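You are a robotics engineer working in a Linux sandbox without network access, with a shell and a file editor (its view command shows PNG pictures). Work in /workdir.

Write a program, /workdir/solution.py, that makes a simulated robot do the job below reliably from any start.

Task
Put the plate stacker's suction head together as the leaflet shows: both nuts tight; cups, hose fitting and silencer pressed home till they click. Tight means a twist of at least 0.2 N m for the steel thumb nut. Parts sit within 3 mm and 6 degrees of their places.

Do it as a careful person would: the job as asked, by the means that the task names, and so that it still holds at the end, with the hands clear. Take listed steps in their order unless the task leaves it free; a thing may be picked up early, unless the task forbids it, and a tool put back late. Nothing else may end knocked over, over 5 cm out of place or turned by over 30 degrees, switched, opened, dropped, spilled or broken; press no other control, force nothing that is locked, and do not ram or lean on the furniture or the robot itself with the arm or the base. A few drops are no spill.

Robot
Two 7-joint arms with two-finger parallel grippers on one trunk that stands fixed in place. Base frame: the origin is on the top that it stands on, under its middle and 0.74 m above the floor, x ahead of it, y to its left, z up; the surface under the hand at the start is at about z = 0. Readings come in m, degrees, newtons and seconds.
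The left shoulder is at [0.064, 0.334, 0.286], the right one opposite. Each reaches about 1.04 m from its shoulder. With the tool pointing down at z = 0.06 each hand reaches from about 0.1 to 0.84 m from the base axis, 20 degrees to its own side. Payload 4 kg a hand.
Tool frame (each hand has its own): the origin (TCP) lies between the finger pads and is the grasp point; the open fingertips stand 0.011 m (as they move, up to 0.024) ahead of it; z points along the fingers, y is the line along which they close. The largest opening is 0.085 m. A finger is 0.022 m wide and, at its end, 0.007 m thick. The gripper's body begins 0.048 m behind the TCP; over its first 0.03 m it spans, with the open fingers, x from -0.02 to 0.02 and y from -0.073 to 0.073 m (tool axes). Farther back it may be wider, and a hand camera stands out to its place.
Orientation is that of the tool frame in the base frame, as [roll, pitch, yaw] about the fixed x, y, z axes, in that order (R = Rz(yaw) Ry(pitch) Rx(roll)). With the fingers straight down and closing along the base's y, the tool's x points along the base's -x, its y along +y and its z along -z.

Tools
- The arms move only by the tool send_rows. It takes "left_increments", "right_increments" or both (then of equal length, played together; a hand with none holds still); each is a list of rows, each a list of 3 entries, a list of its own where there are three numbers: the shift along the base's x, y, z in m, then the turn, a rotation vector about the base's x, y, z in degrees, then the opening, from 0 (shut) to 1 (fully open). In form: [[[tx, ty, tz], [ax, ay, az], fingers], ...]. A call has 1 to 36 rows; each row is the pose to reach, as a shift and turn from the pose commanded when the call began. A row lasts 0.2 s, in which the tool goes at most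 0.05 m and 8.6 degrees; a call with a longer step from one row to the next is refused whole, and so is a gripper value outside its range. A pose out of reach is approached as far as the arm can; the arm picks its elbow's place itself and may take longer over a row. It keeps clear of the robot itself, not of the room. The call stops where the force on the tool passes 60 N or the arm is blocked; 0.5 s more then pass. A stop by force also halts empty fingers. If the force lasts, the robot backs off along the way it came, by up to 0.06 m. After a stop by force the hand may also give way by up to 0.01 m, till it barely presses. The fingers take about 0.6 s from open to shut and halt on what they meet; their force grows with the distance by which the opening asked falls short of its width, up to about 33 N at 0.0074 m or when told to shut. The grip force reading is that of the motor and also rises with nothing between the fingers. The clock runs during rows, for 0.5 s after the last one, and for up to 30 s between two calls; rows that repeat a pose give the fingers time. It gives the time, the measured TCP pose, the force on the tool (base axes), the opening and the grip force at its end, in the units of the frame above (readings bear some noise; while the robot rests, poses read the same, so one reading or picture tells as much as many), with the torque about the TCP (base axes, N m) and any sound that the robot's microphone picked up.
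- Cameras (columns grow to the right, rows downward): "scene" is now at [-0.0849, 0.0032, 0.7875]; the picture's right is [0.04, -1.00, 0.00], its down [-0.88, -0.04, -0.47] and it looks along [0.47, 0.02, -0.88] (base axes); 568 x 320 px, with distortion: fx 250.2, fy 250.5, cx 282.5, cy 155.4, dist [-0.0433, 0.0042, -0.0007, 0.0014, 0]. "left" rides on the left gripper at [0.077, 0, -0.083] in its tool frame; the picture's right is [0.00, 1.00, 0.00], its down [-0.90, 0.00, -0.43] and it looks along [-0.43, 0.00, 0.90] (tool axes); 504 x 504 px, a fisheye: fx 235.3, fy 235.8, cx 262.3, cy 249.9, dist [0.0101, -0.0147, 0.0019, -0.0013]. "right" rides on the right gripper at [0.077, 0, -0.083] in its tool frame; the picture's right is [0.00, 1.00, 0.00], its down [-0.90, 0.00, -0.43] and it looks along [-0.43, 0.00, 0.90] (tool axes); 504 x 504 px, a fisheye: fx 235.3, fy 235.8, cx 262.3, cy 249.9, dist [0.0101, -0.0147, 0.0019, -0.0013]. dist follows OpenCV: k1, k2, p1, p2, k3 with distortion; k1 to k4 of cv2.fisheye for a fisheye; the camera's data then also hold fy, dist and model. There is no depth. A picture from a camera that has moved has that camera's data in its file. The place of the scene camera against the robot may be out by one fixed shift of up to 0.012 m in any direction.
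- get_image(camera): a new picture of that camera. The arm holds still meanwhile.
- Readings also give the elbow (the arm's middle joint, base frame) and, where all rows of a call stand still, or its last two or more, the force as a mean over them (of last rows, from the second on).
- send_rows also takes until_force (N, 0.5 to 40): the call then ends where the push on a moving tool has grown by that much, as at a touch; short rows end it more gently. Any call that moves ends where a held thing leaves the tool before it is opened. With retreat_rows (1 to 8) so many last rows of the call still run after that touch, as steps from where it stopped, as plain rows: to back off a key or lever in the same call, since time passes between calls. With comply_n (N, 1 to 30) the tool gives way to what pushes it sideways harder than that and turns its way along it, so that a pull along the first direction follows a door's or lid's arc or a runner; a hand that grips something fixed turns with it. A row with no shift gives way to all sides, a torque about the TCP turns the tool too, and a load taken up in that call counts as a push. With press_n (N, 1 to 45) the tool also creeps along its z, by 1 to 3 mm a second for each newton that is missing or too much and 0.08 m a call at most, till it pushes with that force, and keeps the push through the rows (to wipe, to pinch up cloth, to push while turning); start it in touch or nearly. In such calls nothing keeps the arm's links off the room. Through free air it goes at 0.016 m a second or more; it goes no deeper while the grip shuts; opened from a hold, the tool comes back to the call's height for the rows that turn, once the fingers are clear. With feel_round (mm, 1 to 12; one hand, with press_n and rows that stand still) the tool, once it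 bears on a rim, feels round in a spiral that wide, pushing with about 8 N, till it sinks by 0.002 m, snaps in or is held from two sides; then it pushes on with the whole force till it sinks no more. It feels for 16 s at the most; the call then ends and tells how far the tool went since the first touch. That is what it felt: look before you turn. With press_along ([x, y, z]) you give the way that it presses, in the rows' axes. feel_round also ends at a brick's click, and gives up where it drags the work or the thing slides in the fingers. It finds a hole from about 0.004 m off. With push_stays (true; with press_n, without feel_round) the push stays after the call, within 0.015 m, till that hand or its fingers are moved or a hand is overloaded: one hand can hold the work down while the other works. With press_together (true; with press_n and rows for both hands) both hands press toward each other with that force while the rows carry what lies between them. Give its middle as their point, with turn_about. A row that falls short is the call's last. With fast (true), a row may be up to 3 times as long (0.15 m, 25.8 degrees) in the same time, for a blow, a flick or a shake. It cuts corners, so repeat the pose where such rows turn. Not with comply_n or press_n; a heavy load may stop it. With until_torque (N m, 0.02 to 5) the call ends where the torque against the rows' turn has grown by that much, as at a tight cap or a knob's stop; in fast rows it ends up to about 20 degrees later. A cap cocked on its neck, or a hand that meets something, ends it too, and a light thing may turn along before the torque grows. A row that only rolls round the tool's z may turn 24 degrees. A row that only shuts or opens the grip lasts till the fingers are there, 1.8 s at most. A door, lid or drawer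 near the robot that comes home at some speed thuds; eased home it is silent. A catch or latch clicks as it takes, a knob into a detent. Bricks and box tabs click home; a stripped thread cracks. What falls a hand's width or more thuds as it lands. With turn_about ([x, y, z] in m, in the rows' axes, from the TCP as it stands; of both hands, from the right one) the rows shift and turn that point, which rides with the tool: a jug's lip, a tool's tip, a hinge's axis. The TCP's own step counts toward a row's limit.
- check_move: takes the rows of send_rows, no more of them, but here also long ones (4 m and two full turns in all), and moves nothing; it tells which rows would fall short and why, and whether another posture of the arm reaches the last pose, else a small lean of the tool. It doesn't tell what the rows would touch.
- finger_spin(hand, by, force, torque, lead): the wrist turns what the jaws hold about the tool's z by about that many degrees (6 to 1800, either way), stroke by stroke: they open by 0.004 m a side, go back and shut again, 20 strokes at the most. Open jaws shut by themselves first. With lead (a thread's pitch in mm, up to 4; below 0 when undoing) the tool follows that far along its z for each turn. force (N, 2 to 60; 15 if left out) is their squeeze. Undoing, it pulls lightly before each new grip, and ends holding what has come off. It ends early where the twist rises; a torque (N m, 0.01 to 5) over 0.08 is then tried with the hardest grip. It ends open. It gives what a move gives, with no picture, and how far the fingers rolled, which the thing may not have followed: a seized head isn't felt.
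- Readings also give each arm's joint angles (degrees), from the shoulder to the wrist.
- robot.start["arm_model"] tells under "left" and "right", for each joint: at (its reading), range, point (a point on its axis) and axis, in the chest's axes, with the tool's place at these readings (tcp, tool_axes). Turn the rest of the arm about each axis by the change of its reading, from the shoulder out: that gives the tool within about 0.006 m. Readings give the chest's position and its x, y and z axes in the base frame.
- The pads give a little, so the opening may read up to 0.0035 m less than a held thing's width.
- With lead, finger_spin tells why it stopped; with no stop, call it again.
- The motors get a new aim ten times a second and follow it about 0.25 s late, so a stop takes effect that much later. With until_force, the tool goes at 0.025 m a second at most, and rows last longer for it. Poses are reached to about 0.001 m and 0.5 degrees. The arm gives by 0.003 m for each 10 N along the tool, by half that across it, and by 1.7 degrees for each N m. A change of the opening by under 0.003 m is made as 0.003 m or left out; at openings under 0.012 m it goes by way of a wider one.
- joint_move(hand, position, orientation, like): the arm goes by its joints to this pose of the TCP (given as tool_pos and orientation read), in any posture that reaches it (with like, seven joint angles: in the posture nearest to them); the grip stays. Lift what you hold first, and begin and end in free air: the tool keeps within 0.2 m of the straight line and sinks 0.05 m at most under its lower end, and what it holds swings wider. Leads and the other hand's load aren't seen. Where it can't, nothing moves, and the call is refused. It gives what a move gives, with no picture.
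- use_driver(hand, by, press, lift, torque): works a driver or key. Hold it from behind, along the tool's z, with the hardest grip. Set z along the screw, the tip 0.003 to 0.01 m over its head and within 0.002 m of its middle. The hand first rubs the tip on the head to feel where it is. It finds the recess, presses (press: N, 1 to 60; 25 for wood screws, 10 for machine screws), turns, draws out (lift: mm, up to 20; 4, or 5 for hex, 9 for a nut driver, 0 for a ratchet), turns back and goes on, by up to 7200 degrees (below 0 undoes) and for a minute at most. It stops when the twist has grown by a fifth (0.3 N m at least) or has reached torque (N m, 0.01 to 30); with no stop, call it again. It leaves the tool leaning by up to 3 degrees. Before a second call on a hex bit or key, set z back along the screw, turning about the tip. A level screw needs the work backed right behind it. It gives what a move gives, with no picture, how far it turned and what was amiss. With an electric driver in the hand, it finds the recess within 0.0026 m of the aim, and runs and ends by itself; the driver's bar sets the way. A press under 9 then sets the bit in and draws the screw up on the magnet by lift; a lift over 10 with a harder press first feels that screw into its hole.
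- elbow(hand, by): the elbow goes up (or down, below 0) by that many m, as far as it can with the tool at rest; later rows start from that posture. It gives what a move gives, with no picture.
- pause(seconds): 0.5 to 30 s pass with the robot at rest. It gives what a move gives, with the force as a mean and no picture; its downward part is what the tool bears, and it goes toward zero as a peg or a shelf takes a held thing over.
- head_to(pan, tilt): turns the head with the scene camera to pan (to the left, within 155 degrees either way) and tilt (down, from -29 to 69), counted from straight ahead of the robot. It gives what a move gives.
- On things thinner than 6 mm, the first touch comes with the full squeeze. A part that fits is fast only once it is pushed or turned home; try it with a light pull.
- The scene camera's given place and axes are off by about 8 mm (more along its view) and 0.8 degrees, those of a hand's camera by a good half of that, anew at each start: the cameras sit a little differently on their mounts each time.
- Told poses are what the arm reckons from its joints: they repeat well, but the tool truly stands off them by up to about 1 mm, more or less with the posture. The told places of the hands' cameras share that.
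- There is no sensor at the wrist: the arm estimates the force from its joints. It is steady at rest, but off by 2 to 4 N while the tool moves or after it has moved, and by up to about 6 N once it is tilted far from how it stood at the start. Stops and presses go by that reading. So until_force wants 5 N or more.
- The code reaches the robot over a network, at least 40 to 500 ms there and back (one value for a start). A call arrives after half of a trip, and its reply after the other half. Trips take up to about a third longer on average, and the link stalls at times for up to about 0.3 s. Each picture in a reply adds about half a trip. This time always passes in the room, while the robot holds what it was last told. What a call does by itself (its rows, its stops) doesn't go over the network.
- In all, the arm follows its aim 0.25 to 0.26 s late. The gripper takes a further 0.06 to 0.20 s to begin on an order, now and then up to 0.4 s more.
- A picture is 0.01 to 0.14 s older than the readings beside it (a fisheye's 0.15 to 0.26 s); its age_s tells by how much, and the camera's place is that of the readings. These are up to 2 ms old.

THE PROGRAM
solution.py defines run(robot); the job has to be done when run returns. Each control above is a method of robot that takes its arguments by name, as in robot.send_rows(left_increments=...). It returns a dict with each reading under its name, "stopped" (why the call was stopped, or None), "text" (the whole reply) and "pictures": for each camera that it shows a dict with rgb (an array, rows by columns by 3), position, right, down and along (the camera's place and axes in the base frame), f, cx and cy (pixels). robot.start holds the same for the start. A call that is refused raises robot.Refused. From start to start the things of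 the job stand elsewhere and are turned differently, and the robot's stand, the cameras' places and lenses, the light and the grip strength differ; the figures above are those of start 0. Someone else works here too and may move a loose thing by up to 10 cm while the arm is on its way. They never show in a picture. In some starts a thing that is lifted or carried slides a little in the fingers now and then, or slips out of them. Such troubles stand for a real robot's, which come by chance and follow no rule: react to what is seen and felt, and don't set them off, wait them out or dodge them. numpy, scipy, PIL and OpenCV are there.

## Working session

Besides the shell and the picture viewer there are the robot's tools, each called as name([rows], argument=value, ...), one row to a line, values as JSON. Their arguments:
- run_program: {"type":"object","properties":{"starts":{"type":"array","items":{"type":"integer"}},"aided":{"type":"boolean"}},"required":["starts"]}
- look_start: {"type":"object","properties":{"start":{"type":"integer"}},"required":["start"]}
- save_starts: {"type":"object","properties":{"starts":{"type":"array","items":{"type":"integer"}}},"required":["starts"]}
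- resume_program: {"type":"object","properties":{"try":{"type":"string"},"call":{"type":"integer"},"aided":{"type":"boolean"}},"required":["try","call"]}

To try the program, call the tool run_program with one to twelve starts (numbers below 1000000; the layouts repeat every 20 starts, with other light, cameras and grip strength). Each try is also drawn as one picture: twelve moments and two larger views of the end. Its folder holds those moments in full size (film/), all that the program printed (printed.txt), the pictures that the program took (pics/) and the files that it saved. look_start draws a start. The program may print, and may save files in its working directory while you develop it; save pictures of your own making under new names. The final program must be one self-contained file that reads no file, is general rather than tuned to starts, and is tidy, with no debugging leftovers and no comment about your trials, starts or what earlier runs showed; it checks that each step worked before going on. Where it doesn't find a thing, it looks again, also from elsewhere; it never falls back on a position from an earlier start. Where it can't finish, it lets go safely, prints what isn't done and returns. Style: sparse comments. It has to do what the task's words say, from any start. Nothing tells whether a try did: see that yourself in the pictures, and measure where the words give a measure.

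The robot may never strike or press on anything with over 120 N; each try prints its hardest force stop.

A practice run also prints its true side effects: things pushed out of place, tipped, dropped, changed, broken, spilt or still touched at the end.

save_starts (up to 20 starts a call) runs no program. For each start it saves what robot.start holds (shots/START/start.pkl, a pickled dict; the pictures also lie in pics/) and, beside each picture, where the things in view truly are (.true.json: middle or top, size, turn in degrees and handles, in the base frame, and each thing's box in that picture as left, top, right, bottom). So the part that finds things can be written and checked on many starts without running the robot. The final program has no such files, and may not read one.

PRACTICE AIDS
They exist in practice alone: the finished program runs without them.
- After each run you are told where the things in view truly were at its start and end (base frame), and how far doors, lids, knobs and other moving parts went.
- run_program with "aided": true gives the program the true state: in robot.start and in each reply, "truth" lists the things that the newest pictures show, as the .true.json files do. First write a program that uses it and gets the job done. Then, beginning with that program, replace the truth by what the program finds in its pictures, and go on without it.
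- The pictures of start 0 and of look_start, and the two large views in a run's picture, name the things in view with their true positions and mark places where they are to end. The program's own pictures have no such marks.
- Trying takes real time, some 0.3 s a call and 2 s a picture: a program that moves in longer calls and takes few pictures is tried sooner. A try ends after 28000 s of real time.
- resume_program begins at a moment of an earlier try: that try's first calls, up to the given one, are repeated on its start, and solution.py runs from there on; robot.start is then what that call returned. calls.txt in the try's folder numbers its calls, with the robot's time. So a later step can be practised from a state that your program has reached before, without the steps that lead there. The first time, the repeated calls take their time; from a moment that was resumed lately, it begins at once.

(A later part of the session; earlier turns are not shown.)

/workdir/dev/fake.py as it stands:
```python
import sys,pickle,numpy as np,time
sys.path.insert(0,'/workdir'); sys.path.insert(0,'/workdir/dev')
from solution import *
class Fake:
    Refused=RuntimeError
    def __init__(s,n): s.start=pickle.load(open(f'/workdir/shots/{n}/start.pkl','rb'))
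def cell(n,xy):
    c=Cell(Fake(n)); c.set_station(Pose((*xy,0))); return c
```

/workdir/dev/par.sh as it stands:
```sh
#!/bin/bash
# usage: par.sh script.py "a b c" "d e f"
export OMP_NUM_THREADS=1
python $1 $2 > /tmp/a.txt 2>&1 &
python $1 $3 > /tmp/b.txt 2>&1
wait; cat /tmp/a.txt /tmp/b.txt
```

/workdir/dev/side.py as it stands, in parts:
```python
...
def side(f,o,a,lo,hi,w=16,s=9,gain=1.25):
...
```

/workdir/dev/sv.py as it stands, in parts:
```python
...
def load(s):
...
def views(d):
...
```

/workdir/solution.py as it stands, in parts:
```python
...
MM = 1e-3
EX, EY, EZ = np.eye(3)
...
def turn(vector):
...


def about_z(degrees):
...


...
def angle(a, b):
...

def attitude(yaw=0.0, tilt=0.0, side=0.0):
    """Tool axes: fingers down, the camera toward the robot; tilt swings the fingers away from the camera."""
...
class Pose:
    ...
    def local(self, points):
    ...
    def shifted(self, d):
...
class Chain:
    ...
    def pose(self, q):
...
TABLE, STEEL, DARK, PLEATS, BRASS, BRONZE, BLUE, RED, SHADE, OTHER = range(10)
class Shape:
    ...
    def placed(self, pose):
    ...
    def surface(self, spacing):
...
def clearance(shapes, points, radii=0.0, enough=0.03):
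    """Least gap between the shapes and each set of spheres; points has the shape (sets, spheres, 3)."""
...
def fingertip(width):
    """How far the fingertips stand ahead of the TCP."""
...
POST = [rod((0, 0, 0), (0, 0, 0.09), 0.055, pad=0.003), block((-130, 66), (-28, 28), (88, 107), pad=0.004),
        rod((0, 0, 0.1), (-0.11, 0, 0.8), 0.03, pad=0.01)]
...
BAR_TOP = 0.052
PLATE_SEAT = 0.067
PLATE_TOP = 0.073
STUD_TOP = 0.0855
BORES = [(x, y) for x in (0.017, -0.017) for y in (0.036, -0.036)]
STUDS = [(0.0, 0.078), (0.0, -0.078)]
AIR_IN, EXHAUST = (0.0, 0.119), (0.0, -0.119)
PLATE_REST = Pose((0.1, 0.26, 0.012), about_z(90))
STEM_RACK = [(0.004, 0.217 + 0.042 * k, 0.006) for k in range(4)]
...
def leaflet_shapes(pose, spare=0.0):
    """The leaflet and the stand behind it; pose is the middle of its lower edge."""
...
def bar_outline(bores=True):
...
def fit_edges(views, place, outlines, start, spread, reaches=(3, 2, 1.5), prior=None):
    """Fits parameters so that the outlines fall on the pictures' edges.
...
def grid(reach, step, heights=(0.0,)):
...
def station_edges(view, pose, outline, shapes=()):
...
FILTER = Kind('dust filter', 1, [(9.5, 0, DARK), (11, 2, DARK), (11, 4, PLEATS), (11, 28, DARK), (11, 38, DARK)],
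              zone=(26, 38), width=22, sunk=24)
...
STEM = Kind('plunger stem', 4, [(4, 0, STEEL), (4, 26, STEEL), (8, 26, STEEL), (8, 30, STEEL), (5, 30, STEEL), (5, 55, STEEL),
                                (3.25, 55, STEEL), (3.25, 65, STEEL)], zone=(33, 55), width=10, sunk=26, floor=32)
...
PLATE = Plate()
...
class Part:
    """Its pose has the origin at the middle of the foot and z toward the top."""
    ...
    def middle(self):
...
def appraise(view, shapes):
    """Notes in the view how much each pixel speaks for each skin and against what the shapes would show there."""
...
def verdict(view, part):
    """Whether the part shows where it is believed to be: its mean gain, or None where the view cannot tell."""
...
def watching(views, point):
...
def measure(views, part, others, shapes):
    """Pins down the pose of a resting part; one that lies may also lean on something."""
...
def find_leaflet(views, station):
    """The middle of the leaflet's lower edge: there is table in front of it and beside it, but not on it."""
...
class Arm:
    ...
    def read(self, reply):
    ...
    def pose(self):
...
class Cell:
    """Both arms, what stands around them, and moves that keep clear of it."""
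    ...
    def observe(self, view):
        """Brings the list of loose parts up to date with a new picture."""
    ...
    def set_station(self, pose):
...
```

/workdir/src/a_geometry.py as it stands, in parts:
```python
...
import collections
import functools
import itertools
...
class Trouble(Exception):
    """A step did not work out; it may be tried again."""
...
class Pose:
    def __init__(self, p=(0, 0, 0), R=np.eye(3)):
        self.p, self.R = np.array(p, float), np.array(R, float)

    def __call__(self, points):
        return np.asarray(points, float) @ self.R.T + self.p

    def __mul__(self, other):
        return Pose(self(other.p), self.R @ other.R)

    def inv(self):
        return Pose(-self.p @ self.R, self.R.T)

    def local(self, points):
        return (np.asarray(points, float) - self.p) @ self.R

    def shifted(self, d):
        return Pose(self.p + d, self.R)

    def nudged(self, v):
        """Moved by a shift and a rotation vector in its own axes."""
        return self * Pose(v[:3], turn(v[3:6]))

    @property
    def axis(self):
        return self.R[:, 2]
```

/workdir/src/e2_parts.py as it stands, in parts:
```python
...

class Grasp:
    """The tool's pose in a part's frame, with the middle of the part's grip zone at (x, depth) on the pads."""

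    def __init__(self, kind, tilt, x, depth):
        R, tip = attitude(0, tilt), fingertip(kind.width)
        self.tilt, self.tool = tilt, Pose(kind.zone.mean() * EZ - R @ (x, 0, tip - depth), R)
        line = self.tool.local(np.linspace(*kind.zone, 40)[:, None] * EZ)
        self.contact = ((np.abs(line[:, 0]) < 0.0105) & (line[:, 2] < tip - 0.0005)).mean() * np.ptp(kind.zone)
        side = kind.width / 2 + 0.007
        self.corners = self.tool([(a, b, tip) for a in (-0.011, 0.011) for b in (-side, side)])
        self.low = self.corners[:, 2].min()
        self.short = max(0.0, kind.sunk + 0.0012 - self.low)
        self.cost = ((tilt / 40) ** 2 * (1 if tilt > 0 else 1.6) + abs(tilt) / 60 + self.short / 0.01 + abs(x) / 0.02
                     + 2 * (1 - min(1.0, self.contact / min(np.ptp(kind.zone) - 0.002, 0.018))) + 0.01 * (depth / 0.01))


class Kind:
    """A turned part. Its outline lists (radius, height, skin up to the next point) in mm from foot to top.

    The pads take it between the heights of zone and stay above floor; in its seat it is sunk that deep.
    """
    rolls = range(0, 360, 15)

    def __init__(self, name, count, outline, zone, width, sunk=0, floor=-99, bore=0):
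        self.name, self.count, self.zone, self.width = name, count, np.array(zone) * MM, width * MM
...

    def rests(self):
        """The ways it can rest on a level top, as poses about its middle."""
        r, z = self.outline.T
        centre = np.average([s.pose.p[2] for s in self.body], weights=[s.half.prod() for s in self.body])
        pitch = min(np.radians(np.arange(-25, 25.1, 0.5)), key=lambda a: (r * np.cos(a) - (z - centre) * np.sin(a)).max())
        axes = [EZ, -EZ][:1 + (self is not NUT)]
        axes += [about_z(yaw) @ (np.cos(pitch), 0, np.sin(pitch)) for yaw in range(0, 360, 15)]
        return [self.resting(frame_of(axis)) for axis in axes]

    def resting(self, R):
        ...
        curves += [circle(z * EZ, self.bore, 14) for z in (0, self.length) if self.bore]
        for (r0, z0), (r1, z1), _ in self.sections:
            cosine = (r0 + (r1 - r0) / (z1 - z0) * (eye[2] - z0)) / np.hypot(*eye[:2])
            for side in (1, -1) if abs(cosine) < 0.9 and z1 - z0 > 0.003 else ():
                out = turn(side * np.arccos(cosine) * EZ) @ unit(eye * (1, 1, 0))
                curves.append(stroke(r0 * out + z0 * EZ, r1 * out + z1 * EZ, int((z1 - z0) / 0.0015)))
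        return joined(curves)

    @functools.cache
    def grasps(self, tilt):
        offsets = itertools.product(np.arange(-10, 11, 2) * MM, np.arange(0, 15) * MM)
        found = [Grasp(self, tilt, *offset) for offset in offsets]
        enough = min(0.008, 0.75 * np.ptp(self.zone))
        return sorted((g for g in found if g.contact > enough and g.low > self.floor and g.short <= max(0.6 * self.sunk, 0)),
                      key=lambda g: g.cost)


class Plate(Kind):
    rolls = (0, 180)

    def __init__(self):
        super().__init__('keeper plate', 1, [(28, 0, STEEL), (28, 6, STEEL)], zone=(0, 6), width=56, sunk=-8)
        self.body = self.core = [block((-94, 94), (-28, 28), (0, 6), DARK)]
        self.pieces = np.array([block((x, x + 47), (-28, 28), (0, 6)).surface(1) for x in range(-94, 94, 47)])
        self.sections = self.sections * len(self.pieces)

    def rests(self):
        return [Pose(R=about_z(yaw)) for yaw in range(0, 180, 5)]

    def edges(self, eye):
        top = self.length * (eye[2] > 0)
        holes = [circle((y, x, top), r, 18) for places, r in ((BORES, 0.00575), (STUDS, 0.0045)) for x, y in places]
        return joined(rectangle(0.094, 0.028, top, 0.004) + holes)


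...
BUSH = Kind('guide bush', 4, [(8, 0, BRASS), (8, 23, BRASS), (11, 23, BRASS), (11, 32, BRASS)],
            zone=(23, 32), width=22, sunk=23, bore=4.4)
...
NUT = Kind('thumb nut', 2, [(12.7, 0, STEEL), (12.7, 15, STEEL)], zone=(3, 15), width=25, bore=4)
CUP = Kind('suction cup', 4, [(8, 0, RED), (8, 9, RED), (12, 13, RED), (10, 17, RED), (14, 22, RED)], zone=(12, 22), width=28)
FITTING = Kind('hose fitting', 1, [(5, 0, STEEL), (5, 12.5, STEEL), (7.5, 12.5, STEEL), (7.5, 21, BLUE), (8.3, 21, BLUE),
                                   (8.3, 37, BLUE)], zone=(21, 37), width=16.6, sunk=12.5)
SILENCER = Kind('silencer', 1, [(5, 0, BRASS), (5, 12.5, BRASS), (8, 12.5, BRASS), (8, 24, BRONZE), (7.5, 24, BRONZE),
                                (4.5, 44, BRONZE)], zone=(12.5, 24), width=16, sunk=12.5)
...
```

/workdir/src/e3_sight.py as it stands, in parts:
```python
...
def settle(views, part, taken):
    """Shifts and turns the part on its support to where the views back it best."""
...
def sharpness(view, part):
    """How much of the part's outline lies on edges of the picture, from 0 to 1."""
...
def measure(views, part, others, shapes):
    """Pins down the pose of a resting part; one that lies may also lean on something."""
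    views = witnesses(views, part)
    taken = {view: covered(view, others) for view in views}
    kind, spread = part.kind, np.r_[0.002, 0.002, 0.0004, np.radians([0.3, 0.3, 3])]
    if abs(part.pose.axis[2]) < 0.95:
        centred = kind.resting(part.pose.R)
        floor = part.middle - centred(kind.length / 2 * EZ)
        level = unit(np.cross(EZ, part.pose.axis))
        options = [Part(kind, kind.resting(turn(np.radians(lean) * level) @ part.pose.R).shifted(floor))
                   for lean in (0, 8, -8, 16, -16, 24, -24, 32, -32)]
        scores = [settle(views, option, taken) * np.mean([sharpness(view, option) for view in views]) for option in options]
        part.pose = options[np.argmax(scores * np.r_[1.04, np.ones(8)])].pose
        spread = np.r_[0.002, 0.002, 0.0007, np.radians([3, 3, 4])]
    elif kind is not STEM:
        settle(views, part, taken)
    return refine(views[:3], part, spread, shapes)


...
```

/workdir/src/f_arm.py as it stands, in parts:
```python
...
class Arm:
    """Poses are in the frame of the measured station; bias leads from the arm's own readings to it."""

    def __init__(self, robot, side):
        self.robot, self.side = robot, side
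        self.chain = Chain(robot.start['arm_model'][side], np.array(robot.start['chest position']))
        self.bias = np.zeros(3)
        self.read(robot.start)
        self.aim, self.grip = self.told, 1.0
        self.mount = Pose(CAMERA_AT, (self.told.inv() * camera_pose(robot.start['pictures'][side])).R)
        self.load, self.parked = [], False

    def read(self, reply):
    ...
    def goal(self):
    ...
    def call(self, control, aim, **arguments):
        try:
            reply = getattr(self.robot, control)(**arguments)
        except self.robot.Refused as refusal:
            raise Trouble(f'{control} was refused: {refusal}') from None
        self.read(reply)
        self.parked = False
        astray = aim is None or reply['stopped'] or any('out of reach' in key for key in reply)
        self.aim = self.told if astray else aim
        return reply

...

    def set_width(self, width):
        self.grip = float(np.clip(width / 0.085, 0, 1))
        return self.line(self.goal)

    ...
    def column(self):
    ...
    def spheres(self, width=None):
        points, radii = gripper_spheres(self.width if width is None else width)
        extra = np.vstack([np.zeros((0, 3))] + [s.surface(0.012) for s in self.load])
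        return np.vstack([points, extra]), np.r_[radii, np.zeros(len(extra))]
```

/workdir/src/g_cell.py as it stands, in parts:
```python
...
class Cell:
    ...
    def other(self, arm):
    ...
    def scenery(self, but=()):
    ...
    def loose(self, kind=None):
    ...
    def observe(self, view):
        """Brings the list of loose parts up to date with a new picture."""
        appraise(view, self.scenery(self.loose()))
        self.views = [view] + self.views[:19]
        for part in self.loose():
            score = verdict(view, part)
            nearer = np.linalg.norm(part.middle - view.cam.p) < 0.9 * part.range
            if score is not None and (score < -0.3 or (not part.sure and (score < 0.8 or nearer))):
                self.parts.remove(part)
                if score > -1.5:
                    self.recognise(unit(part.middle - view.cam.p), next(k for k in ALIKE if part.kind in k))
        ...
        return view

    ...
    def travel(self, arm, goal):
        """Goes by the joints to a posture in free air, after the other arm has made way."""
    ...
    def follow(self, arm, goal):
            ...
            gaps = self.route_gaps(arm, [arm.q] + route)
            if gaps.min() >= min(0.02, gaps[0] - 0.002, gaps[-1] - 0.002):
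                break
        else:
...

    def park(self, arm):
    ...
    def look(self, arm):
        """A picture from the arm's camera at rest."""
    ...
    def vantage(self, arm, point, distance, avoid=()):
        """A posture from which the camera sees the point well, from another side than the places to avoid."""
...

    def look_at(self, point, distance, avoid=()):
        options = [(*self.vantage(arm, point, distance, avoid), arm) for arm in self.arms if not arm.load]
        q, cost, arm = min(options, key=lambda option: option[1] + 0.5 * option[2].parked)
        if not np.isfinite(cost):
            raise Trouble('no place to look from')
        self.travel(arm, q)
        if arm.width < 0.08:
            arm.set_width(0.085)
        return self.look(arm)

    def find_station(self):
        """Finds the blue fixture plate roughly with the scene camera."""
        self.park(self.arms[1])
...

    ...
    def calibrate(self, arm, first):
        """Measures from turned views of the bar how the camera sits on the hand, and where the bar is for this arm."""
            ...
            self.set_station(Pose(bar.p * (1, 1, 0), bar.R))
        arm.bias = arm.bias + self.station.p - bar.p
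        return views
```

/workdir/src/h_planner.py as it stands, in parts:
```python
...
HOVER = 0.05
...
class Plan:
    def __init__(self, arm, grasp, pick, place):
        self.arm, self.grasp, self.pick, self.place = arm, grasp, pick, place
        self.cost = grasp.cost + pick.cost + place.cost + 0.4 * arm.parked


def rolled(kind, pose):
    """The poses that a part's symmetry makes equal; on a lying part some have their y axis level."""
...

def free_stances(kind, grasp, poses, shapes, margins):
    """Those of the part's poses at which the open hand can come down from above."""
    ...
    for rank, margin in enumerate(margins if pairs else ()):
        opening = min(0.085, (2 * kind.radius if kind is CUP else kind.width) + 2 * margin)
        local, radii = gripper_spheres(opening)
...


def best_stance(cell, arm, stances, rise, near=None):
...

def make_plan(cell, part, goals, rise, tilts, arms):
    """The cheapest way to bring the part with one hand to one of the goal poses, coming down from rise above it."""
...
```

View /workdir/start0/pics/000_scene.png

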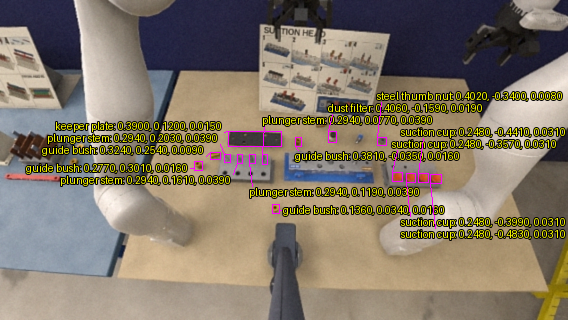

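```bash
cd /workdir && cat src/*.py dev/phys3_main.py > solution.py && cat > dev/t_g.py <<'E'
import sys; sys.path.insert(0,'/workdir/dev'); sys.path.insert(0,'/workdir')
from t_det import *
import solution as S
s=4; xy=(0.356,-0.125)
d=load(s); ws=views(d); c=Cell(Fake(s)); c.set_station(Pose(*d['station']))
for w in ws[:8]: appraise(w,c.fixtures)
c.leaflet=leaflet_shapes(find_leaflet(ws[:8],c.station))
c.parts=[Part(STEM,c.station*Pose(p),True) for p in STEM_RACK]+[Part(PLATE,c.station*PLATE_REST,True)]
for i,w in enumerate(ws):
    c.observe(w)
    near=[p for p in c.parts if np.linalg.norm(p.middle[:2]-xy)<0.04]
    f=Part(FILTER,Pose((*xy,0)))
    print(i,round(np.linalg.norm(w.cam.p-f.middle),2),bool(watching([w],f.middle)),verdict(w,f),[(p.kind.name,(p.middle*1e3).round(),round(angle(p.pose.axis,EZ)),round(p.range,2),verdict(w,p)) for p in near])
E
python dev/t_g.py
```

```text
0 0.3 True 2.2125773429870605 [('dust filter', array([ 356., -126.,   19.]), 0, 0.4, 2.30051589012146)]
1 0.24 True 2.2697761058807373 [('dust filter', array([ 356., -126.,   19.]), 0, 0.4, 2.2628211975097656)]
2 0.26 True 2.343622922897339 [('dust filter', array([ 355., -125.,   19.]), 0, np.float64(0.24), 2.3625128269195557)]
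3 0.3 True 2.3536994457244873 [('dust filter', array([ 355., -125.,   19.]), 0, np.float64(0.24), 2.397648811340332)]
4 0.3 True 2.1737213134765625 [('dust filter', array([ 355., -125.,   19.]), 0, np.float64(0.24), 2.1990396976470947)]
5 0.34 True 2.005005359649658 [('dust filter', array([ 355., -125.,   19.]), 0, np.float64(0.24), 1.9739480018615723)]
6 0.27 True 2.217393159866333 [('dust filter', array([ 355., -125.,   19.]), 0, np.float64(0.24), 2.2286133766174316)]
7 0.32 True 2.1501986980438232 [('dust filter', array([ 355., -125.,   19.]), 0, np.float64(0.24), 2.1162192821502686)]
8 0.26 True 1.9868853092193604 [('dust filter', array([ 355., -125.,   19.]), 0, np.float64(0.24), 2.0096476078033447)]
9 0.34 True 0.5463637709617615 [('thumb nut', array([ 355., -121.,   13.]), 90, np.float64(0.24), 2.0379581451416016)]
10 0.39 False None [('thumb nut', array([ 355., -121.,   13.]), 90, np.float64(0.24), None)]
11 0.34 True 1.9445068836212158 [('thumb nut', array([ 355., -121.,   13.]), 90, np.float64(0.24), 1.6677815914154053)]
12 0.45 False None [('thumb nut', array([ 355., -121.,   13.]), 90, np.float64(0.24), None)]
13 0.58 False None [('thumb nut', array([ 355., -121.,   13.]), 90, np.float64(0.24), None)]
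14 0.4 False None [('thumb nut', array([ 355., -121.,   13.]), 90, np.float64(0.24), None)]
```

```bash
cd /workdir && python - <<'E'
import re
def sub(f,a,b):
    s=open(f).read(); assert s.count(a)==1,(f,a,s.count(a)); open(f,'w').write(s.replace(a,b))
s=open('src/e2_parts.py').read()
i,j=s.index('class Grasp:'),s.index('class Kind:')
s=s[:i]+'''class Grasp:
    """The tool's pose in a part's frame, with the point of the part's axis at that height at (x, depth) on the pads."""

    def __init__(self, R, height, width, x, depth):
        self.width, self.tip = width, fingertip(width)
        self.tool = Pose(height * EZ - R @ (x, 0, self.tip - depth), R)
        self.corners = self.tool([(a, b * (width / 2 + 0.007), self.tip) for a in (-0.011, 0.011) for b in (-1, 1)])
        self.low, self.short, self.cost = self.corners[:, 2].min(), 0.0, abs(x) / 0.02 + depth

    def contact(self, zone):
        line = self.tool.local(np.linspace(*zone, 40)[:, None] * EZ)
        return ((np.abs(line[:, 0]) < 0.0105) & (line[:, 2] < self.tip - 0.0005)).mean() * np.ptp(zone)


'''+s[j:]
i,j=s.index('    @functools.cache\n    def grasps'),s.index('class Plate(Kind)')
s=s[:i]+'''    @functools.cache
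    def grasps(self, tilt, seating):
        """Grasps across the zone, best first. Seating ones may have to let go short of the seat."""
        found, span = [], np.ptp(self.zone)
        for x, depth in itertools.product(np.arange(-10, 11, 2) * MM, np.arange(0, 15) * MM):
            grasp = Grasp(attitude(0, tilt), self.zone.mean(), self.width, x, depth)
            contact = grasp.contact(self.zone)
            grasp.cost += 2 * (1 - min(1.0, contact / min(span - 0.002, 0.018)))
            if seating:
                grasp.short = max(0.0, self.sunk + 0.0012 - grasp.low)
                grasp.cost += (tilt / 40) ** 2 * (1 if tilt > 0 else 1.6) + abs(tilt) / 60 + grasp.short / 0.01
            if contact > min(0.007, 0.7 * span) and (not seating or grasp.low > self.floor and grasp.short <= max(0.6 * self.sunk, 0)):
                found.append(grasp)
        return sorted(found, key=lambda grasp: grasp.cost)

    def end_grasps(self, tilt):
        """Grasps with a pad on either end."""
        R = attitude(0, 90) @ about_z(90) @ turn(np.radians(tilt) * EY)
        return [Grasp(R, self.length / 2, self.length, 0, depth * MM) for depth in range(8, 1, -1)]


'''+s[j:]
s=s.replace("centre = np.average([s.pose.p[2] for s in self.body], weights=[s.half.prod() for s in self.body])",
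"centre = np.average((z[1:] + z[:-1]) / 2, weights=(r[1:] + r[:-1]) ** 2 * np.diff(z))")
open('src/e2_parts.py','w').write(s)

sub('src/g_cell.py','''            nearer = np.linalg.norm(part.middle - view.cam.p) < 0.9 * part.range
            if score is not None and (score < -0.3 or (not part.sure and (score < 0.8 or nearer))):
''','''            far = np.linalg.norm(part.middle - view.cam.p) / part.range
            if score is not None and (score < -0.3 or (not part.sure and far < (1.1 if score < 0.8 else 0.9))):
''')
sub('src/e3_sight.py','''        options = [Part(kind, kind.resting(turn(np.radians(lean) * level) @ part.pose.R).shifted(floor))
                   for lean in (0, 8, -8, 16, -16, 24, -24, 32, -32)]
        scores = [settle(views, option, taken) * np.mean([sharpness(view, option) for view in views]) for option in options]
        part.pose = options[np.argmax(scores * np.r_[1.04, np.ones(8)])].pose
        spread = np.r_[0.002, 0.002, 0.0007, np.radians([3, 3, 4])]
''','''        props = [s for s in shapes if s.pose.p[2] + (np.abs(s.pose.R) @ s.half)[2] > floor[2] + 0.002]
        propped = clearance(props, part.pose(kind.pieces).reshape(1, -1, 3))[0] < 0.002
        options = [Part(kind, kind.resting(turn(np.radians(lean) * level) @ part.pose.R).shifted(floor))
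                   for lean in ((0, 8, -8, 16, -16, 24, -24, 32, -32) if propped else (0,))]
        scores = [settle(views, option, taken) * np.mean([sharpness(view, option) for view in views]) for option in options]
        part.pose = options[np.argmax(np.multiply(scores, np.r_[1.08, np.ones(len(scores) - 1)]))].pose
        spread = np.r_[0.002, 0.002, 0.0007, np.radians([2, 2, 4] if propped else [0.5, 0.5, 4])]
''')
E
cat src/*.py dev/phys3_main.py > solution.py && dev/par.sh dev/t_det.py "0 2 3 4 6 7" "8 10 11 14 15"; python - <<'E'
import pickle
d=pickle.load(open('/workdir/shots/0/start.pkl','rb')); print(d['arm_model']['left']['range'])
E
```

```text
0 ok 16 max 2.4 cpu 22 extra encer[463, -123, 9]t90 tting[407, -256, 8]t90
2 ok 16 max 1.2 cpu 21 extra tting[433, -36, 8]t90 encer[207, -351, 8]t90
3 ok 16 max 2.1 cpu 24 extra tting[180, -123, 8]t90 encer[292, -314, 9]t89
4 ok 16 max 1.6 cpu 18 extra tting[386, 99, 8]t90 encer[447, -111, 8]t90
6 ok 16 max 2.0 cpu 19 extra tting[369, -192, 9]t90 encer[253, -413, 9]t90
7 ok 16 max 2.4 cpu 24 extra tting[288, -423, 8]t90 encer[315, -566, 8]t90
8 ok 16 max 1.6 cpu 22 extra tting[279, -457, 8]t90 encer[152, -280, 9]t90
10 ok 16 max 2.5 cpu 24 extra tting[388, -278, 8]t90 encer[116, -445, 8]t90
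11 ok 16 max 2.6 cpu 20 extra encer[361, -185, 9]t90 tting[388, -238, 9]t90
14 ok 16 max 1.7 cpu 18 extra tting[95, -232, 9]t90 encer[383, -401, 8]t90
15 ok 17 max 1.6 cpu 21 extra encer[242, -266, 9]t98
[[-175.0, 175.0], [-126.0, 126.0], [-175.0, 175.0], [2.0, 145.0], [-175.0, 175.0], [-117.0, 117.0], [-175.0, 175.0]]
```

```bash
cd /workdir && python - <<'E'
from PIL import Image
import numpy as np
Image.fromarray(np.vstack([np.array(Image.open(f'/tmp/ov{s}.png')) for s in (3,15,11,4)])).save('/tmp/m.png')
E
```

```text
(no output)
```

View /tmp/m.png

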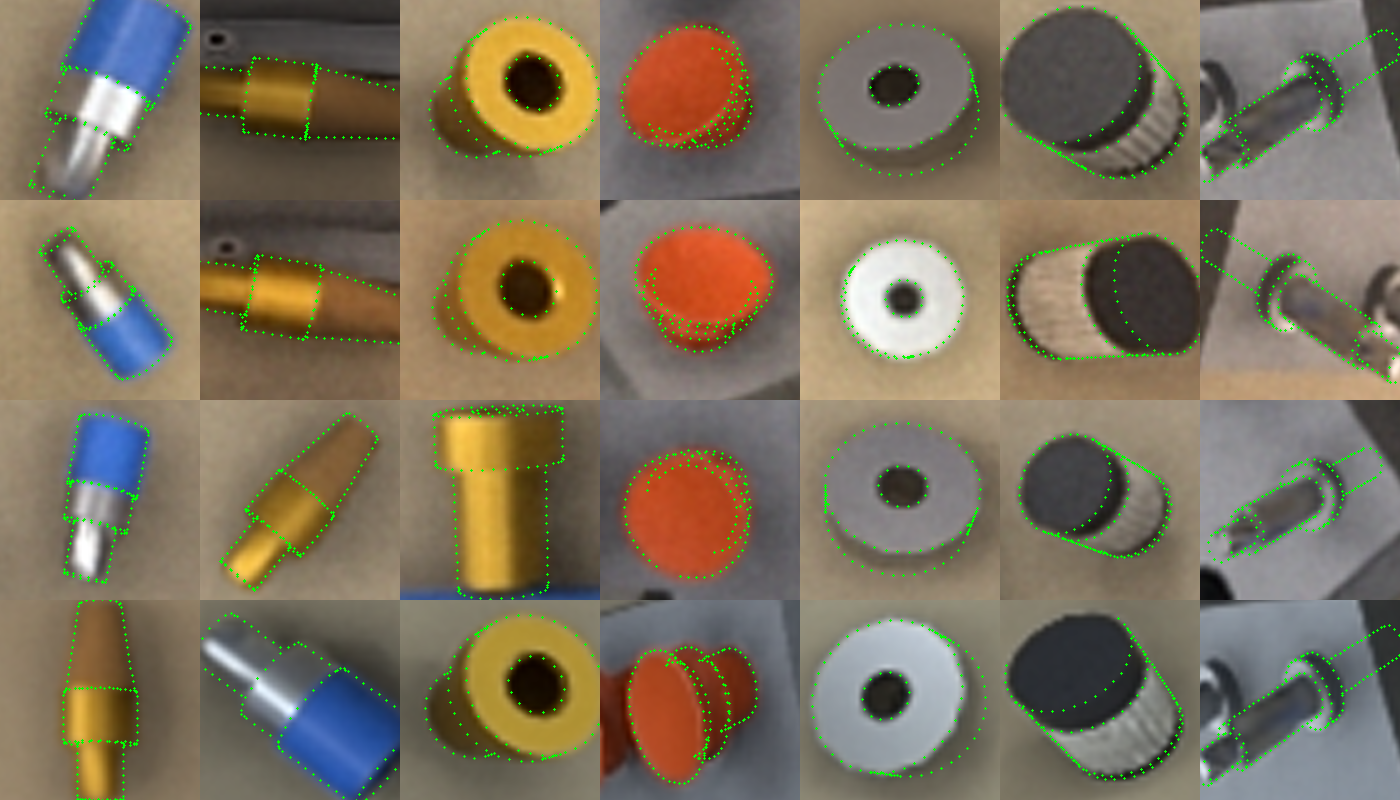

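```bash
cd /workdir && python - <<'E'
def sub(f,a,b):
    s=open(f).read(); assert s.count(a)==1,(f,a,s.count(a)); open(f,'w').write(s.replace(a,b))
s=open('src/h_planner.py').read()
s=s.replace("opening = min(0.085, (2 * kind.radius if kind is CUP else kind.width) + 2 * margin)","opening = min(0.085, grasp.width + 2 * margin)")
s=s.replace("def free_stances(kind, grasp, poses, shapes, margins):","def free_stances(grasp, poses, shapes, margins):")
s=s.replace('''    def __init__(self, arm, grasp, pick, place):
        self.arm, self.grasp, self.pick, self.place = arm, grasp, pick, place
''','''    def __init__(self, arm, grasp, pick, place):
        self.arm, self.grasp, self.pick, self.place, self.seats = arm, grasp, pick, place, False
''')
i=s.index('def make_plan')
s=s[:i]+'''def make_plan(cell, part, choices, goals, rise):
    """The cheapest way to bring the part to one of the goal poses, coming down from rise above it.

    choices holds lists of grasps; those of one list differ only in how deep they take the part.
    """
    kind, best = part.kind, None
    starts, shapes = rolled(kind, part.pose), cell.scenery([part])
    ends = [pose for goal in goals for pose in rolled(kind, goal)]
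    for grasps in filter(None, choices):
        facing = [pose for pose in starts if (pose * grasps[0].tool).axis[2] < -0.45]
        usable = (g for g in grasps if any(pose(g.corners)[:, 2].min() > 0.0009 for pose in facing))
        for grasp in itertools.islice(usable, 0, 16, 3):
            if best and grasp.cost + 1 > best.cost:
                break
            picks = free_stances(grasp, facing, shapes, (0.007, 0.004))
            places = free_stances(grasp, [pose.shifted(grasp.short * EZ) for pose in ends], shapes, (0.003,)) if picks else []
            for arm in cell.arms if places else ():
                pick = best_stance(cell, arm, picks, HOVER)
                place = pick and best_stance(cell, arm, places, rise, pick.q)
                if place and (not best or Plan(arm, grasp, pick, place).cost < best.cost):
                    best = Plan(arm, grasp, pick, place)
            if places:
                break
    return best


def seating_plan(cell, part, seat):
    tilts = (0,) if part.kind in (NUT, PLATE) else (0, 15, -15, 30, -30, 40, 50, 60, -45)
    plan = make_plan(cell, part, [part.kind.grasps(tilt, True) for tilt in tilts], [cell.station * seat.pose], seat.rise)
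    if plan:
        plan.seats = True
    return plan


def free_spots(cell, part):
    """Places on the table with room around them, the handiest first and well apart from each other."""
    room = part.kind.size + 0.055
    spots = cell.station(grid(0.45, 0.025))
    shapes = [s for s in cell.scenery([part]) if s.skin != TABLE] + [arm.column() for arm in cell.arms]
    gaps = clearance(shapes, spots[:, None] + 0.008 * EZ, enough=room)
    hidden = [not watching(cell.views, spot) for spot in spots] if cell.views else np.zeros(len(spots))
    reach = np.min([np.abs(np.linalg.norm((spots - arm.chain.foot)[:, :2], axis=1) - 0.4) for arm in cell.arms], 0)
    cost = 8 * (room - gaps) + 2 * np.maximum(reach - 0.07, 0) + 0.4 * np.linalg.norm(spots - part.middle, axis=1) + hidden
    cost[(gaps < room - 0.035) | (cell.fixtures[len(POST)].distance(spots + 0.001 * EZ) > 0.002) | (spots[:, 0] < 0.1)] = np.inf
    while np.isfinite(cost.min()):
        spot = spots[cost.argmin()]
        cost[np.linalg.norm(spots - spot, axis=1) < 0.1] = np.inf
        yield spot


def staging_plan(cell, part, seat):
    """A plan that sets the part down on the table so that it can be seated from there, or else a step toward that."""
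    kind = part.kind
    choices = [kind.grasps(tilt, False) for tilt in ((0,) if kind is PLATE else (0, 30, -30, 45, 60, 90, 120, 135, 150, 180))]
    choices += [kind.end_grasps(tilt) for tilt in (0, 20, -20) if kind is not PLATE]
    upright = [rest for rest in kind.rests() if rest.axis[2] > 0.9 and kind.outline[0, 0] > 0.006]
    lying = [rest for rest in kind.rests() if abs(rest.axis[2]) < 0.9]
    for rests in (upright[::3], lying[::2]):
        for spot in itertools.islice(free_spots(cell, part), 4 if rests else 0):
            plan = make_plan(cell, part, choices, [rest.shifted(spot) for rest in rests], HOVER)
            if plan:
                before, part.pose = part.pose, plan.place.part
                onward = kind is NUT or seating_plan(cell, part, seat)
                part.pose = before
                if onward:
                    return plan
    return None
'''
open('src/h_planner.py','w').write(s)

sub('src/e2_parts.py','''    def rests(self):
        """The ways it can rest''','''    @property
    def size(self):
        """How far it reaches from its middle."""
        return np.linalg.norm(self.pieces - self.length / 2 * EZ, axis=-1).max()

    def rests(self):
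        """The ways it can rest''')
sub('src/f_arm.py',"self.load, self.parked = [], False","self.held, self.parked, self.snapped = None, False, False")
sub('src/f_arm.py',"        self.parked = False\n","        self.parked = False\n        self.snapped |= 'snap' in str(reply.get('heard'))\n")
sub('src/f_arm.py','''        extra = np.vstack([np.zeros((0, 3))] + [s.surface(0.012) for s in self.load])
''','''        extra = np.vstack([s.surface(0.012) for s in self.held.shapes()]) if self.held else np.zeros((0, 3))
''')
sub('src/f_arm.py','''    """Poses are in the frame of the measured station; bias leads from the arm's own readings to it."""''',
'''    """Poses are in the frame of the measured station; bias leads from the arm's own readings to it.

    held is the part in the hand, with its pose in the tool's frame.
    """''')
sub('src/f_arm.py','''    def set_width(self, width):''','''    def descend(self, goal, force=8):
        """Goes on till it bears on something; returns how far above the goal that was."""
        self.line(goal, 0.003, until_force=force)
        return self.pose.p[2] - goal.p[2]

    def press(self, force, **options):
        return self.line(self.goal, hold=4, press_n=force, press_along=[0, 0, -1], **options)

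    def rise(self, height):
        return self.line(self.goal.shifted(height * EZ), 0.012)

    def set_width(self, width):''')
sub('src/g_cell.py',"if gaps.min() >= min(0.02, gaps[0] - 0.002, gaps[-1] - 0.002):","if gaps.min() >= min(0.02, gaps[0] - 0.002, max(gaps[-1] - 0.002, 0.0))):".replace('0.0)))','0.0))'))
s=open('src/g_cell.py').read()
i,j=s.index('    def look_at'),s.index('    def find_station')
s=s[:i]+'''    def look_at(self, point, distance, avoid=()):
        options = [(*self.vantage(arm, point, distance, avoid), arm) for arm in self.arms]
        for q, cost, arm in sorted(options, key=lambda option: option[1] + 0.5 * option[2].parked):
            if np.isfinite(cost):
                with contextlib.suppress(Trouble):
                    self.travel(arm, q)
                    if arm.width < 0.08:
                        arm.set_width(0.085)
                    return self.observe(self.look(arm))
        return None

'''+s[j:]
s=s.replace('''        arm.bias = arm.bias + self.station.p - bar.p
        return views
''','''        arm.bias = arm.bias + self.station.p - bar.p
        for view in views:
            view.cam = view.tool.shifted(self.station.p - bar.p) * mount
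        return views

    def survey(self):
        self.find_station()
        views = [view for arm in self.arms for view in self.calibrate(arm, arm is self.arms[0])]
        leaflet = find_leaflet([appraise(view, self.fixtures) for view in views], self.station)
        if leaflet:
            self.leaflet = leaflet_shapes(leaflet)
        self.parts = [Part(STEM, self.station * Pose(place), True) for place in STEM_RACK]
        self.parts.append(Part(PLATE, self.station * PLATE_REST, True))
        for view in views:
            self.observe(view)

    def search(self, kind, near):
        """Looks over the table, from near outward and then again from other sides, till a part of the kind shows."""
        spots = self.station(np.array(list(itertools.product((-0.3, -0.14, 0.0, 0.15, 0.3), np.linspace(-0.5, 0.5, 6), [0]))))
        spots = sorted([near * (1, 1, 0), *spots], key=lambda spot: np.linalg.norm(spot - near))
        places = collections.defaultdict(list)
        for distance, (i, spot) in itertools.product((0.27, 0.22), enumerate(spots)):
            if self.loose(kind):
                return
            view = self.look_at(spot, distance, places[i])
            if view:
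                places[i].append(view.cam.p)
''')
open('src/g_cell.py','w').write(s)
sub('src/a_geometry.py','import functools','import contextlib\nimport functools')
open('src/i_steps.py','w').write('''

# ---------------------------------------------------------------- the steps of the leaflet

class Seat:
    """Where a part goes in the station's frame: the height of its foot at home, and of the rim that it has to pass."""

    def __init__(self, kind, place, foot, rim):
        self.kind, self.pose, self.depth = kind, Pose((*place, foot), about_z(90)), rim - foot
        self.rise = self.depth + 0.03


SEATS = [
    Seat(FILTER, (0, 0), 0.028, BAR_TOP),
    *[Seat(BUSH, place, 0.029, BAR_TOP) for place in BORES],
    *[Seat(STEM, place, 0.035, 0.061) for place in BORES],
    Seat(PLATE, (0, 0), PLATE_SEAT, 0.1),
    *[Seat(NUT, place, PLATE_TOP, STUD_TOP) for place in STUDS],
    *[Seat(CUP, place, 0.091, 0.1) for place in BORES],
    Seat(FITTING, AIR_IN, 0.0395, BAR_TOP),
    Seat(SILENCER, EXHAUST, 0.0395, BAR_TOP),
]
CLICKING = (CUP, FITTING, SILENCER)
PITCH = 1.25


class Job(Cell):
    def __init__(self, robot):
        super().__init__(robot)
        self.hint = None

    def fit(self, seat):
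        for _ in range(10):
            try:
                plan, part = self.take(seat)
                if plan.seats:
                    return self.insert(plan, part, seat)
                self.set_down(plan.arm, plan.place)
            except Trouble as trouble:
                print(f'{seat.kind.name}: {trouble}')
                self.recover()
        raise Trouble(f'the {seat.kind.name} could not be fitted')

    def plan(self, part, seat):
        return seating_plan(self, part, seat) or staging_plan(self, part, seat)

    def choose(self, seat):
        home = self.station(seat.pose.p)
        self.search(seat.kind, home if self.hint is None else self.hint)
        self.hint = None
        for part in sorted(self.loose(seat.kind), key=lambda part: (part.pose.axis[2] < 0.9, np.linalg.norm(part.middle - home))):
            plan = self.plan(part, seat)
            if plan:
                return plan, part
            self.forget(part)
        raise Trouble('none was found that can be taken')

    def forget(self, part):
        self.parts.remove(part)
        self.hint = part.middle

    def hover(self, arm, stance):
        if arm.width > stance.opening + 0.003:
            arm.set_width(stance.opening)
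        self.travel(arm, stance.q)
        if arm.width < stance.opening - 0.001:
            arm.set_width(stance.opening)

    def take(self, seat):
        """Goes over a part, measures it from close by and lifts it."""
        plan, part = self.choose(seat)
        for _ in range(3):
            arm, self.hint = plan.arm, part.middle
            self.hover(arm, plan.pick)
            self.observe(self.look(arm))
            part = next((p for p in self.loose(seat.kind) if np.linalg.norm(p.middle - self.hint) < 0.012), None)
            if not part:
                raise Trouble('it is not where it was seen')
            part.sure = True
            measure(self.views, part, [p for p in self.loose() if p is not part], self.scenery([part]))
            plan = self.plan(part, seat)
            if not plan:
                self.forget(part)
                raise Trouble('there is no way to take it')
            if plan.arm is arm and np.abs(plan.pick.q - arm.q).max() < 0.6:
                break
        arm, tool = plan.arm, plan.pick.tool
        self.hover(arm, plan.pick)
        arm.line(tool.shifted(0.03 * EZ), 0.012)
        if arm.descend(tool, 10) > 0.002:
            self.forget(part)
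            raise Trouble('the fingers met something on the way down')
        arm.line(tool, hold=1)
        arm.set_width(0)
        self.forget(part)
        if not 0.7 * plan.grasp.width - 0.003 < arm.width < plan.grasp.width + 0.003:
            arm.set_width(plan.pick.opening)
            raise Trouble('the fingers did not close on it')
        arm.held = Part(seat.kind, plan.grasp.tool.inv())
        arm.rise(HOVER)
        self.check_grip(arm)
        return plan, part

    def check_grip(self, arm):
        if arm.width < 0.004:
            raise Trouble('it slipped out of the fingers')

    def release(self, arm, opening, rise):
        part = Part(arm.held.kind, arm.pose * arm.held.pose, True)
        arm.set_width(opening)
        arm.held = None
        arm.rise(rise)
        return part

    def set_down(self, arm, stance):
        self.travel(arm, stance.q)
        self.check_grip(arm)
        arm.line(stance.tool.shifted(0.015 * EZ), 0.012)
        arm.descend(stance.tool.shifted(-0.001 * EZ), 6)
        part = self.release(arm, stance.opening, HOVER)
        part.pose = stance.part
        self.parts.append(part)
        self.views = []

    def recover(self):
        """Lifts the hands clear and sets down what they still hold."""
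        self.views = []
        for arm in self.arms:
            with contextlib.suppress(Trouble):
                if arm.held and arm.width < 0.004:
                    arm.held, self.hint = None, arm.pose.p
                if not arm.parked:
                    arm.rise(0.05)
                if arm.held:
                    self.put_aside(arm)

    def put_aside(self, arm):
        kind, tool = arm.held.kind, arm.held.pose.inv()
        grasp = Grasp(tool.R, 0, arm.width, 0, 0)
        grasp.tool = tool
        stable = [rest for rest in kind.rests() if rest.axis[2] < 0.9 or kind.outline[0, 0] > 0.006]
        for spot in free_spots(self, Part(kind, arm.pose * arm.held.pose)):
            for rests in ([r for r in stable if r.axis[2] > 0.9], kind.rests()):
                poses = [pose for rest in rests for pose in rolled(kind, rest.shifted(spot))]
                stance = best_stance(self, arm, free_stances(grasp, poses, self.scenery(), (0.003,)), HOVER)
                if stance:
                    return self.set_down(arm, stance)

    def bar_offset(self, view):
        """How far the bar shows from where it is reckoned to be; this takes out the error of the arm's posture."""
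        visible = station_edges(view, self.station, bar_outline(), self.scenery()[len(self.fixtures):])
        v, share = fit_edges([view], lambda v, i: (self.station.shifted(v), view.cam), lambda v, i: visible, np.zeros(3),
                             [0.001] * 3, (2.5, 1.5))
        return v if share > 0.5 and len(visible[0]) > 40 else np.zeros(3)

    def insert(self, plan, part, seat):
        arm, kind = plan.arm, seat.kind
        self.travel(arm, plan.place.q)
        self.check_grip(arm)
        view = self.look(arm)
        view.robot += [shape.placed(arm.pose) for shape in arm.held.shapes()]
        tool = plan.place.tool.shifted(self.bar_offset(view))
        home = tool.shifted(-plan.grasp.short * EZ)
        arm.line(tool.shifted((seat.depth + 0.012) * EZ), 0.01, hold=1)
        arm.snapped = False
        arm.descend(tool.shifted(-0.002 * EZ))
        if arm.pose.p[2] - home.p[2] > seat.depth - 0.002:
            arm.press(10, feel_round=4)
        self.check_grip(arm)
        if arm.pose.p[2] - home.p[2] > seat.depth - 0.002:
            raise Trouble('it did not go in')
        if kind is NUT:
            self.tighten(arm, home)
        for force in (12, 18, 24, 30) if kind in CLICKING and not plan.grasp.short else ():
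            if not arm.snapped:
                arm.press(force)
        part = self.release(arm, plan.place.opening, HOVER)
        part.pose, part.fitted = self.station * seat.pose, True
        self.parts.append(part)
        self.hint = None
        if kind in CLICKING and not arm.snapped:
            self.push_home(part)

    def tighten(self, arm, home):
        """Spins the nut down till the twist rises. The pads are kept at their height on the nut."""
        height = arm.pose.p[2] - home.p[2]
        for _ in range(8):
            reply = arm.call('finger_spin', None, hand=arm.side, by=720, lead=PITCH, torque=0.6)
            arm.grip = arm.width / 0.085
            if 'twist' in str(reply['stopped']):
                return
            height = max(0.0, height - 2 * PITCH * MM)
            arm.line(Pose(home.p + (height + 0.001) * EZ, arm.goal.R))
        raise Trouble('the nut does not get tight')

    def push_home(self, part):
        """Presses on the part's top with the shut fingers till it clicks."""
        top = part.pose(part.kind.length * EZ)
        grasp = Grasp(attitude(), part.kind.length, 0.0, 0, 0)
        above = [pose.shifted(0.006 * EZ) for pose in rolled(part.kind, part.pose)]
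        stances = free_stances(grasp, above, self.scenery([part]), (0.0,))
        options = [(stance, arm) for arm in self.arms for stance in [best_stance(self, arm, stances, HOVER)] if stance]
        if not options:
            raise Trouble('its top is out of reach')
        stance, arm = min(options, key=lambda option: option[0].cost + option[1].parked)
        self.hover(arm, stance)
        arm.snapped = False
        arm.line(stance.tool.shifted(0.015 * EZ), 0.012)
        arm.descend(stance.tool.shifted(-0.01 * EZ))
        for force in (14, 22, 30, 38):
            if not arm.snapped:
                arm.press(force)
        arm.rise(HOVER)
        if not arm.snapped:
            print('no click')


def run(robot):
    job, left = Job(robot), list(SEATS)
    try:
        job.survey()
        while left:
            job.fit(left[0])
            left.pop(0)
    except Trouble as trouble:
        print(f'Stopped: {trouble}.')
        job.recover()
    for arm in job.arms:
        with contextlib.suppress(Trouble):
            job.park(arm)
    print('Not done: ' + ', '.join(seat.kind.name for seat in left) + '.' if left else 'The suction head is assembled.')
''')
open('dev/log_main.py','w').write('''

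NAMES = {'hose fitting': FITTING, 'dust filter': FILTER, 'guide bush': BUSH, 'plunger stem': STEM, 'steel thumb nut': NUT, 'suction cup': CUP, 'keeper plate': PLATE, 'silencer': SILENCER}
import time as _t, pickle as _p, builtins as _b, traceback as _tb
_log = []
def L(*a): _log.append(' '.join(str(x) for x in a))
def print(*a): L('!!', *a); _short.append(' '.join(str(x) for x in a))
_short = []
def mm(v): return np.round(np.asarray(v) * 1e3, 1).tolist()
_S = dict(n=0, truth=None, pics=0, keep=[])
def _wrap(owner, name, after):
    f = owner[name] if isinstance(owner, dict) else getattr(owner, name)
    def g(*a, **k):
        r = f(*a, **k); after(r, *a, **k); return r
    if isinstance(owner, dict): owner[name] = g
    else: setattr(owner, name, g)
def _call(r, arm, control, aim, **k):
    _S['n'] += 1
    extra = {x: str(r[x])[:150] for x in r if not x.startswith(('left_', 'right_', 'chest', 'head')) and x not in ('pictures', 'truth', 'text', 't') and 'joints allow' not in x and r[x]}
    opts = {x: v for x, v in k.items() if x not in ('hand', 'position', 'orientation', 'like', 'press_along') and 'increments' not in x}
    if control != 'joint_move' or extra:
        L(f"  c{_S['n']} t{r['t']:.0f} {arm.side[0]} {control[:9]} {opts or ''} p{mm(arm.pose.p - _S['job'].station.p) if _S['job'].station else ''} F{arm.force.round(0).tolist()} w{arm.width * 1e3:.1f}", extra or '')
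_wrap(Arm, 'call', _call)
def _near(kind, p):
    t = [x for x in _S['truth'] or [] if NAMES.get(x['name']) is kind]
    if not t: return ''
    x = min(t, key=lambda x: np.linalg.norm(p - x['centre']))
    return f"truth-belief {mm(x['centre'] - p)} tilt {x['tilt']}"
def _look(v, job, arm):
    L(f"  c{_S['n']} pic {_S['pics']} {arm.side}")
    if arm.held:
        p = Part(arm.held.kind, arm.pose * arm.held.pose); L('   in hand', _near(p.kind, p.middle))
    _S['keep'].append(dict(picture=_S['picture'], truth=_S['truth'], pic=_S['pics'], cam=(v.cam.p, v.cam.R), tool=(v.tool.p, v.tool.R), width=v.width,
        robot=[(s.pose.p, s.pose.R, s.half, s.round) for s in v.robot], held=arm.held and (arm.held.kind.name, arm.held.pose.p, arm.held.pose.R),
        station=job.station and (job.station.p, job.station.R), parts=[(p.kind.name, p.pose.p, p.pose.R, p.fitted) for p in job.parts]))
_wrap(Cell, 'look', _look)
_wrap(globals(), 'measure', lambda r, views, part, *a: L('   measured', part.kind.name, mm(part.middle - _S['job'].station.p), 'tilt', round(angle(part.pose.axis, EZ)), 'share', round(r, 2), _near(part.kind, part.middle)))
_wrap(Job, 'plan', lambda r, job, part, seat: L('   plan', r and f"{r.arm.side} seats {r.seats} tilt {angle(r.grasp.tool.axis, -EZ):.0f} short {r.grasp.short * 1e3:.1f} low {r.grasp.low * 1e3:.1f} open {r.pick.opening * 1e3:.0f} cost {r.cost:.1f}"))
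_wrap(Job, 'bar_offset', lambda r, *a: L('   bar offset', mm(r)))
_wrap(Job, 'survey', lambda r, job: L('station', mm(job.station.p), [mm(a.bias) for a in job.arms], collections.Counter(p.kind.name for p in job.parts)))
_fit = Job.fit
def _fit2(job, seat):
    L('==', seat.kind.name, mm(seat.pose.p), 'cpu', round(_t.process_time())); return _fit(job, seat)
Job.fit = _fit2
_init = Job.__init__
def _init2(job, robot):
    _S['job'] = job; _init(job, robot)
Job.__init__ = _init2
_run = run
def run(robot):
    class Proxy:
        def __getattr__(s, k): return getattr(robot, k)
        def get_image(s, camera):
            r = robot.get_image(camera=camera); _S['n'] += 1; _S['pics'] += 1
            _S['truth'], _S['picture'] = r.get('truth'), r['pictures'][camera]; return r
    t = _t.time()
    try: _run(Proxy())
    except Exception: print(_tb.format_exc())
    finally:
        open('log.txt', 'w').write('\\n'.join(_log) + '\\n')
        for k in _S['keep']: k['picture'] = {a: b for a, b in k['picture'].items()}
        _p.dump(_S['keep'], open('keep.pkl', 'wb'))
        _b.print('\\n'.join(_short[-12:]), '| calls', _S['n'], 'real', round(_t.time() - t), 'cpu', round(_t.process_time()))
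''')
E
cat > build.sh <<'E'
#!/bin/bash
cd /workdir && cat src/*.py $1 > solution.py && python -c "import solution" && python -m pyflakes solution.py 2>/dev/null
E
chmod +x build.sh; ./build.sh dev/log_main.py
cat > dev/t_plan.py <<'E'
import sys; sys.path.insert(0,'/workdir/dev'); sys.path.insert(0,'/workdir')
from sv import *
from fake import *
import solution as S
K={k.name:k for k in (FILTER,BUSH,STEM,NUT,CUP,FITTING,SILENCER,PLATE)}
for s in map(int,sys.argv[1:]):
    d=load(s); c=Job(Fake(s)); c.set_station(Pose(*d['station'])); c.leaflet=leaflet_shapes(c.station*Pose((0.22,0,0)))
    c.parts=[Part(K[n],Pose(p,R)) for n,p,R in pickle.load(open(f'/tmp/det{s}.pkl','rb'))]
    out=[]; t=time.time()
    for seat in SEATS:
        part=c.loose(seat.kind)[0]
        for k in range(3):
            p=c.plan(part,seat)
            out.append(f"{seat.kind.name[-4:]}:"+(f"{p.arm.side[0]}{angle(p.grasp.tool.axis,-EZ):.0f}"+(f"s{p.grasp.short*1e3:.0f}" if p.grasp.short else '')+('' if p.seats else 'STAGE')+(f"c{p.cost:.0f}" if p.cost>4 else '') if p else 'NONE'))
            if not p or p.seats: break
            part.pose=p.place.part
        part.pose,part.fitted=c.station*seat.pose,True
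    print(s,round(time.time()-t),' '.join(out))
E
dev/par.sh dev/t_plan.py "0 2 3 4 6 7" "8 10 11 14 15"; df -h /workdir | tail -1
```

```text
/dev/vda        252G  1.8G   80G   3% /
```

```bash
cd /workdir && python dev/t_plan.py 0 2>&1 | tail; cat /tmp/a.txt; ./build.sh dev/log_main.py; python -m pyflakes --version
```

```text
python3.13: No module named pyflakes
```

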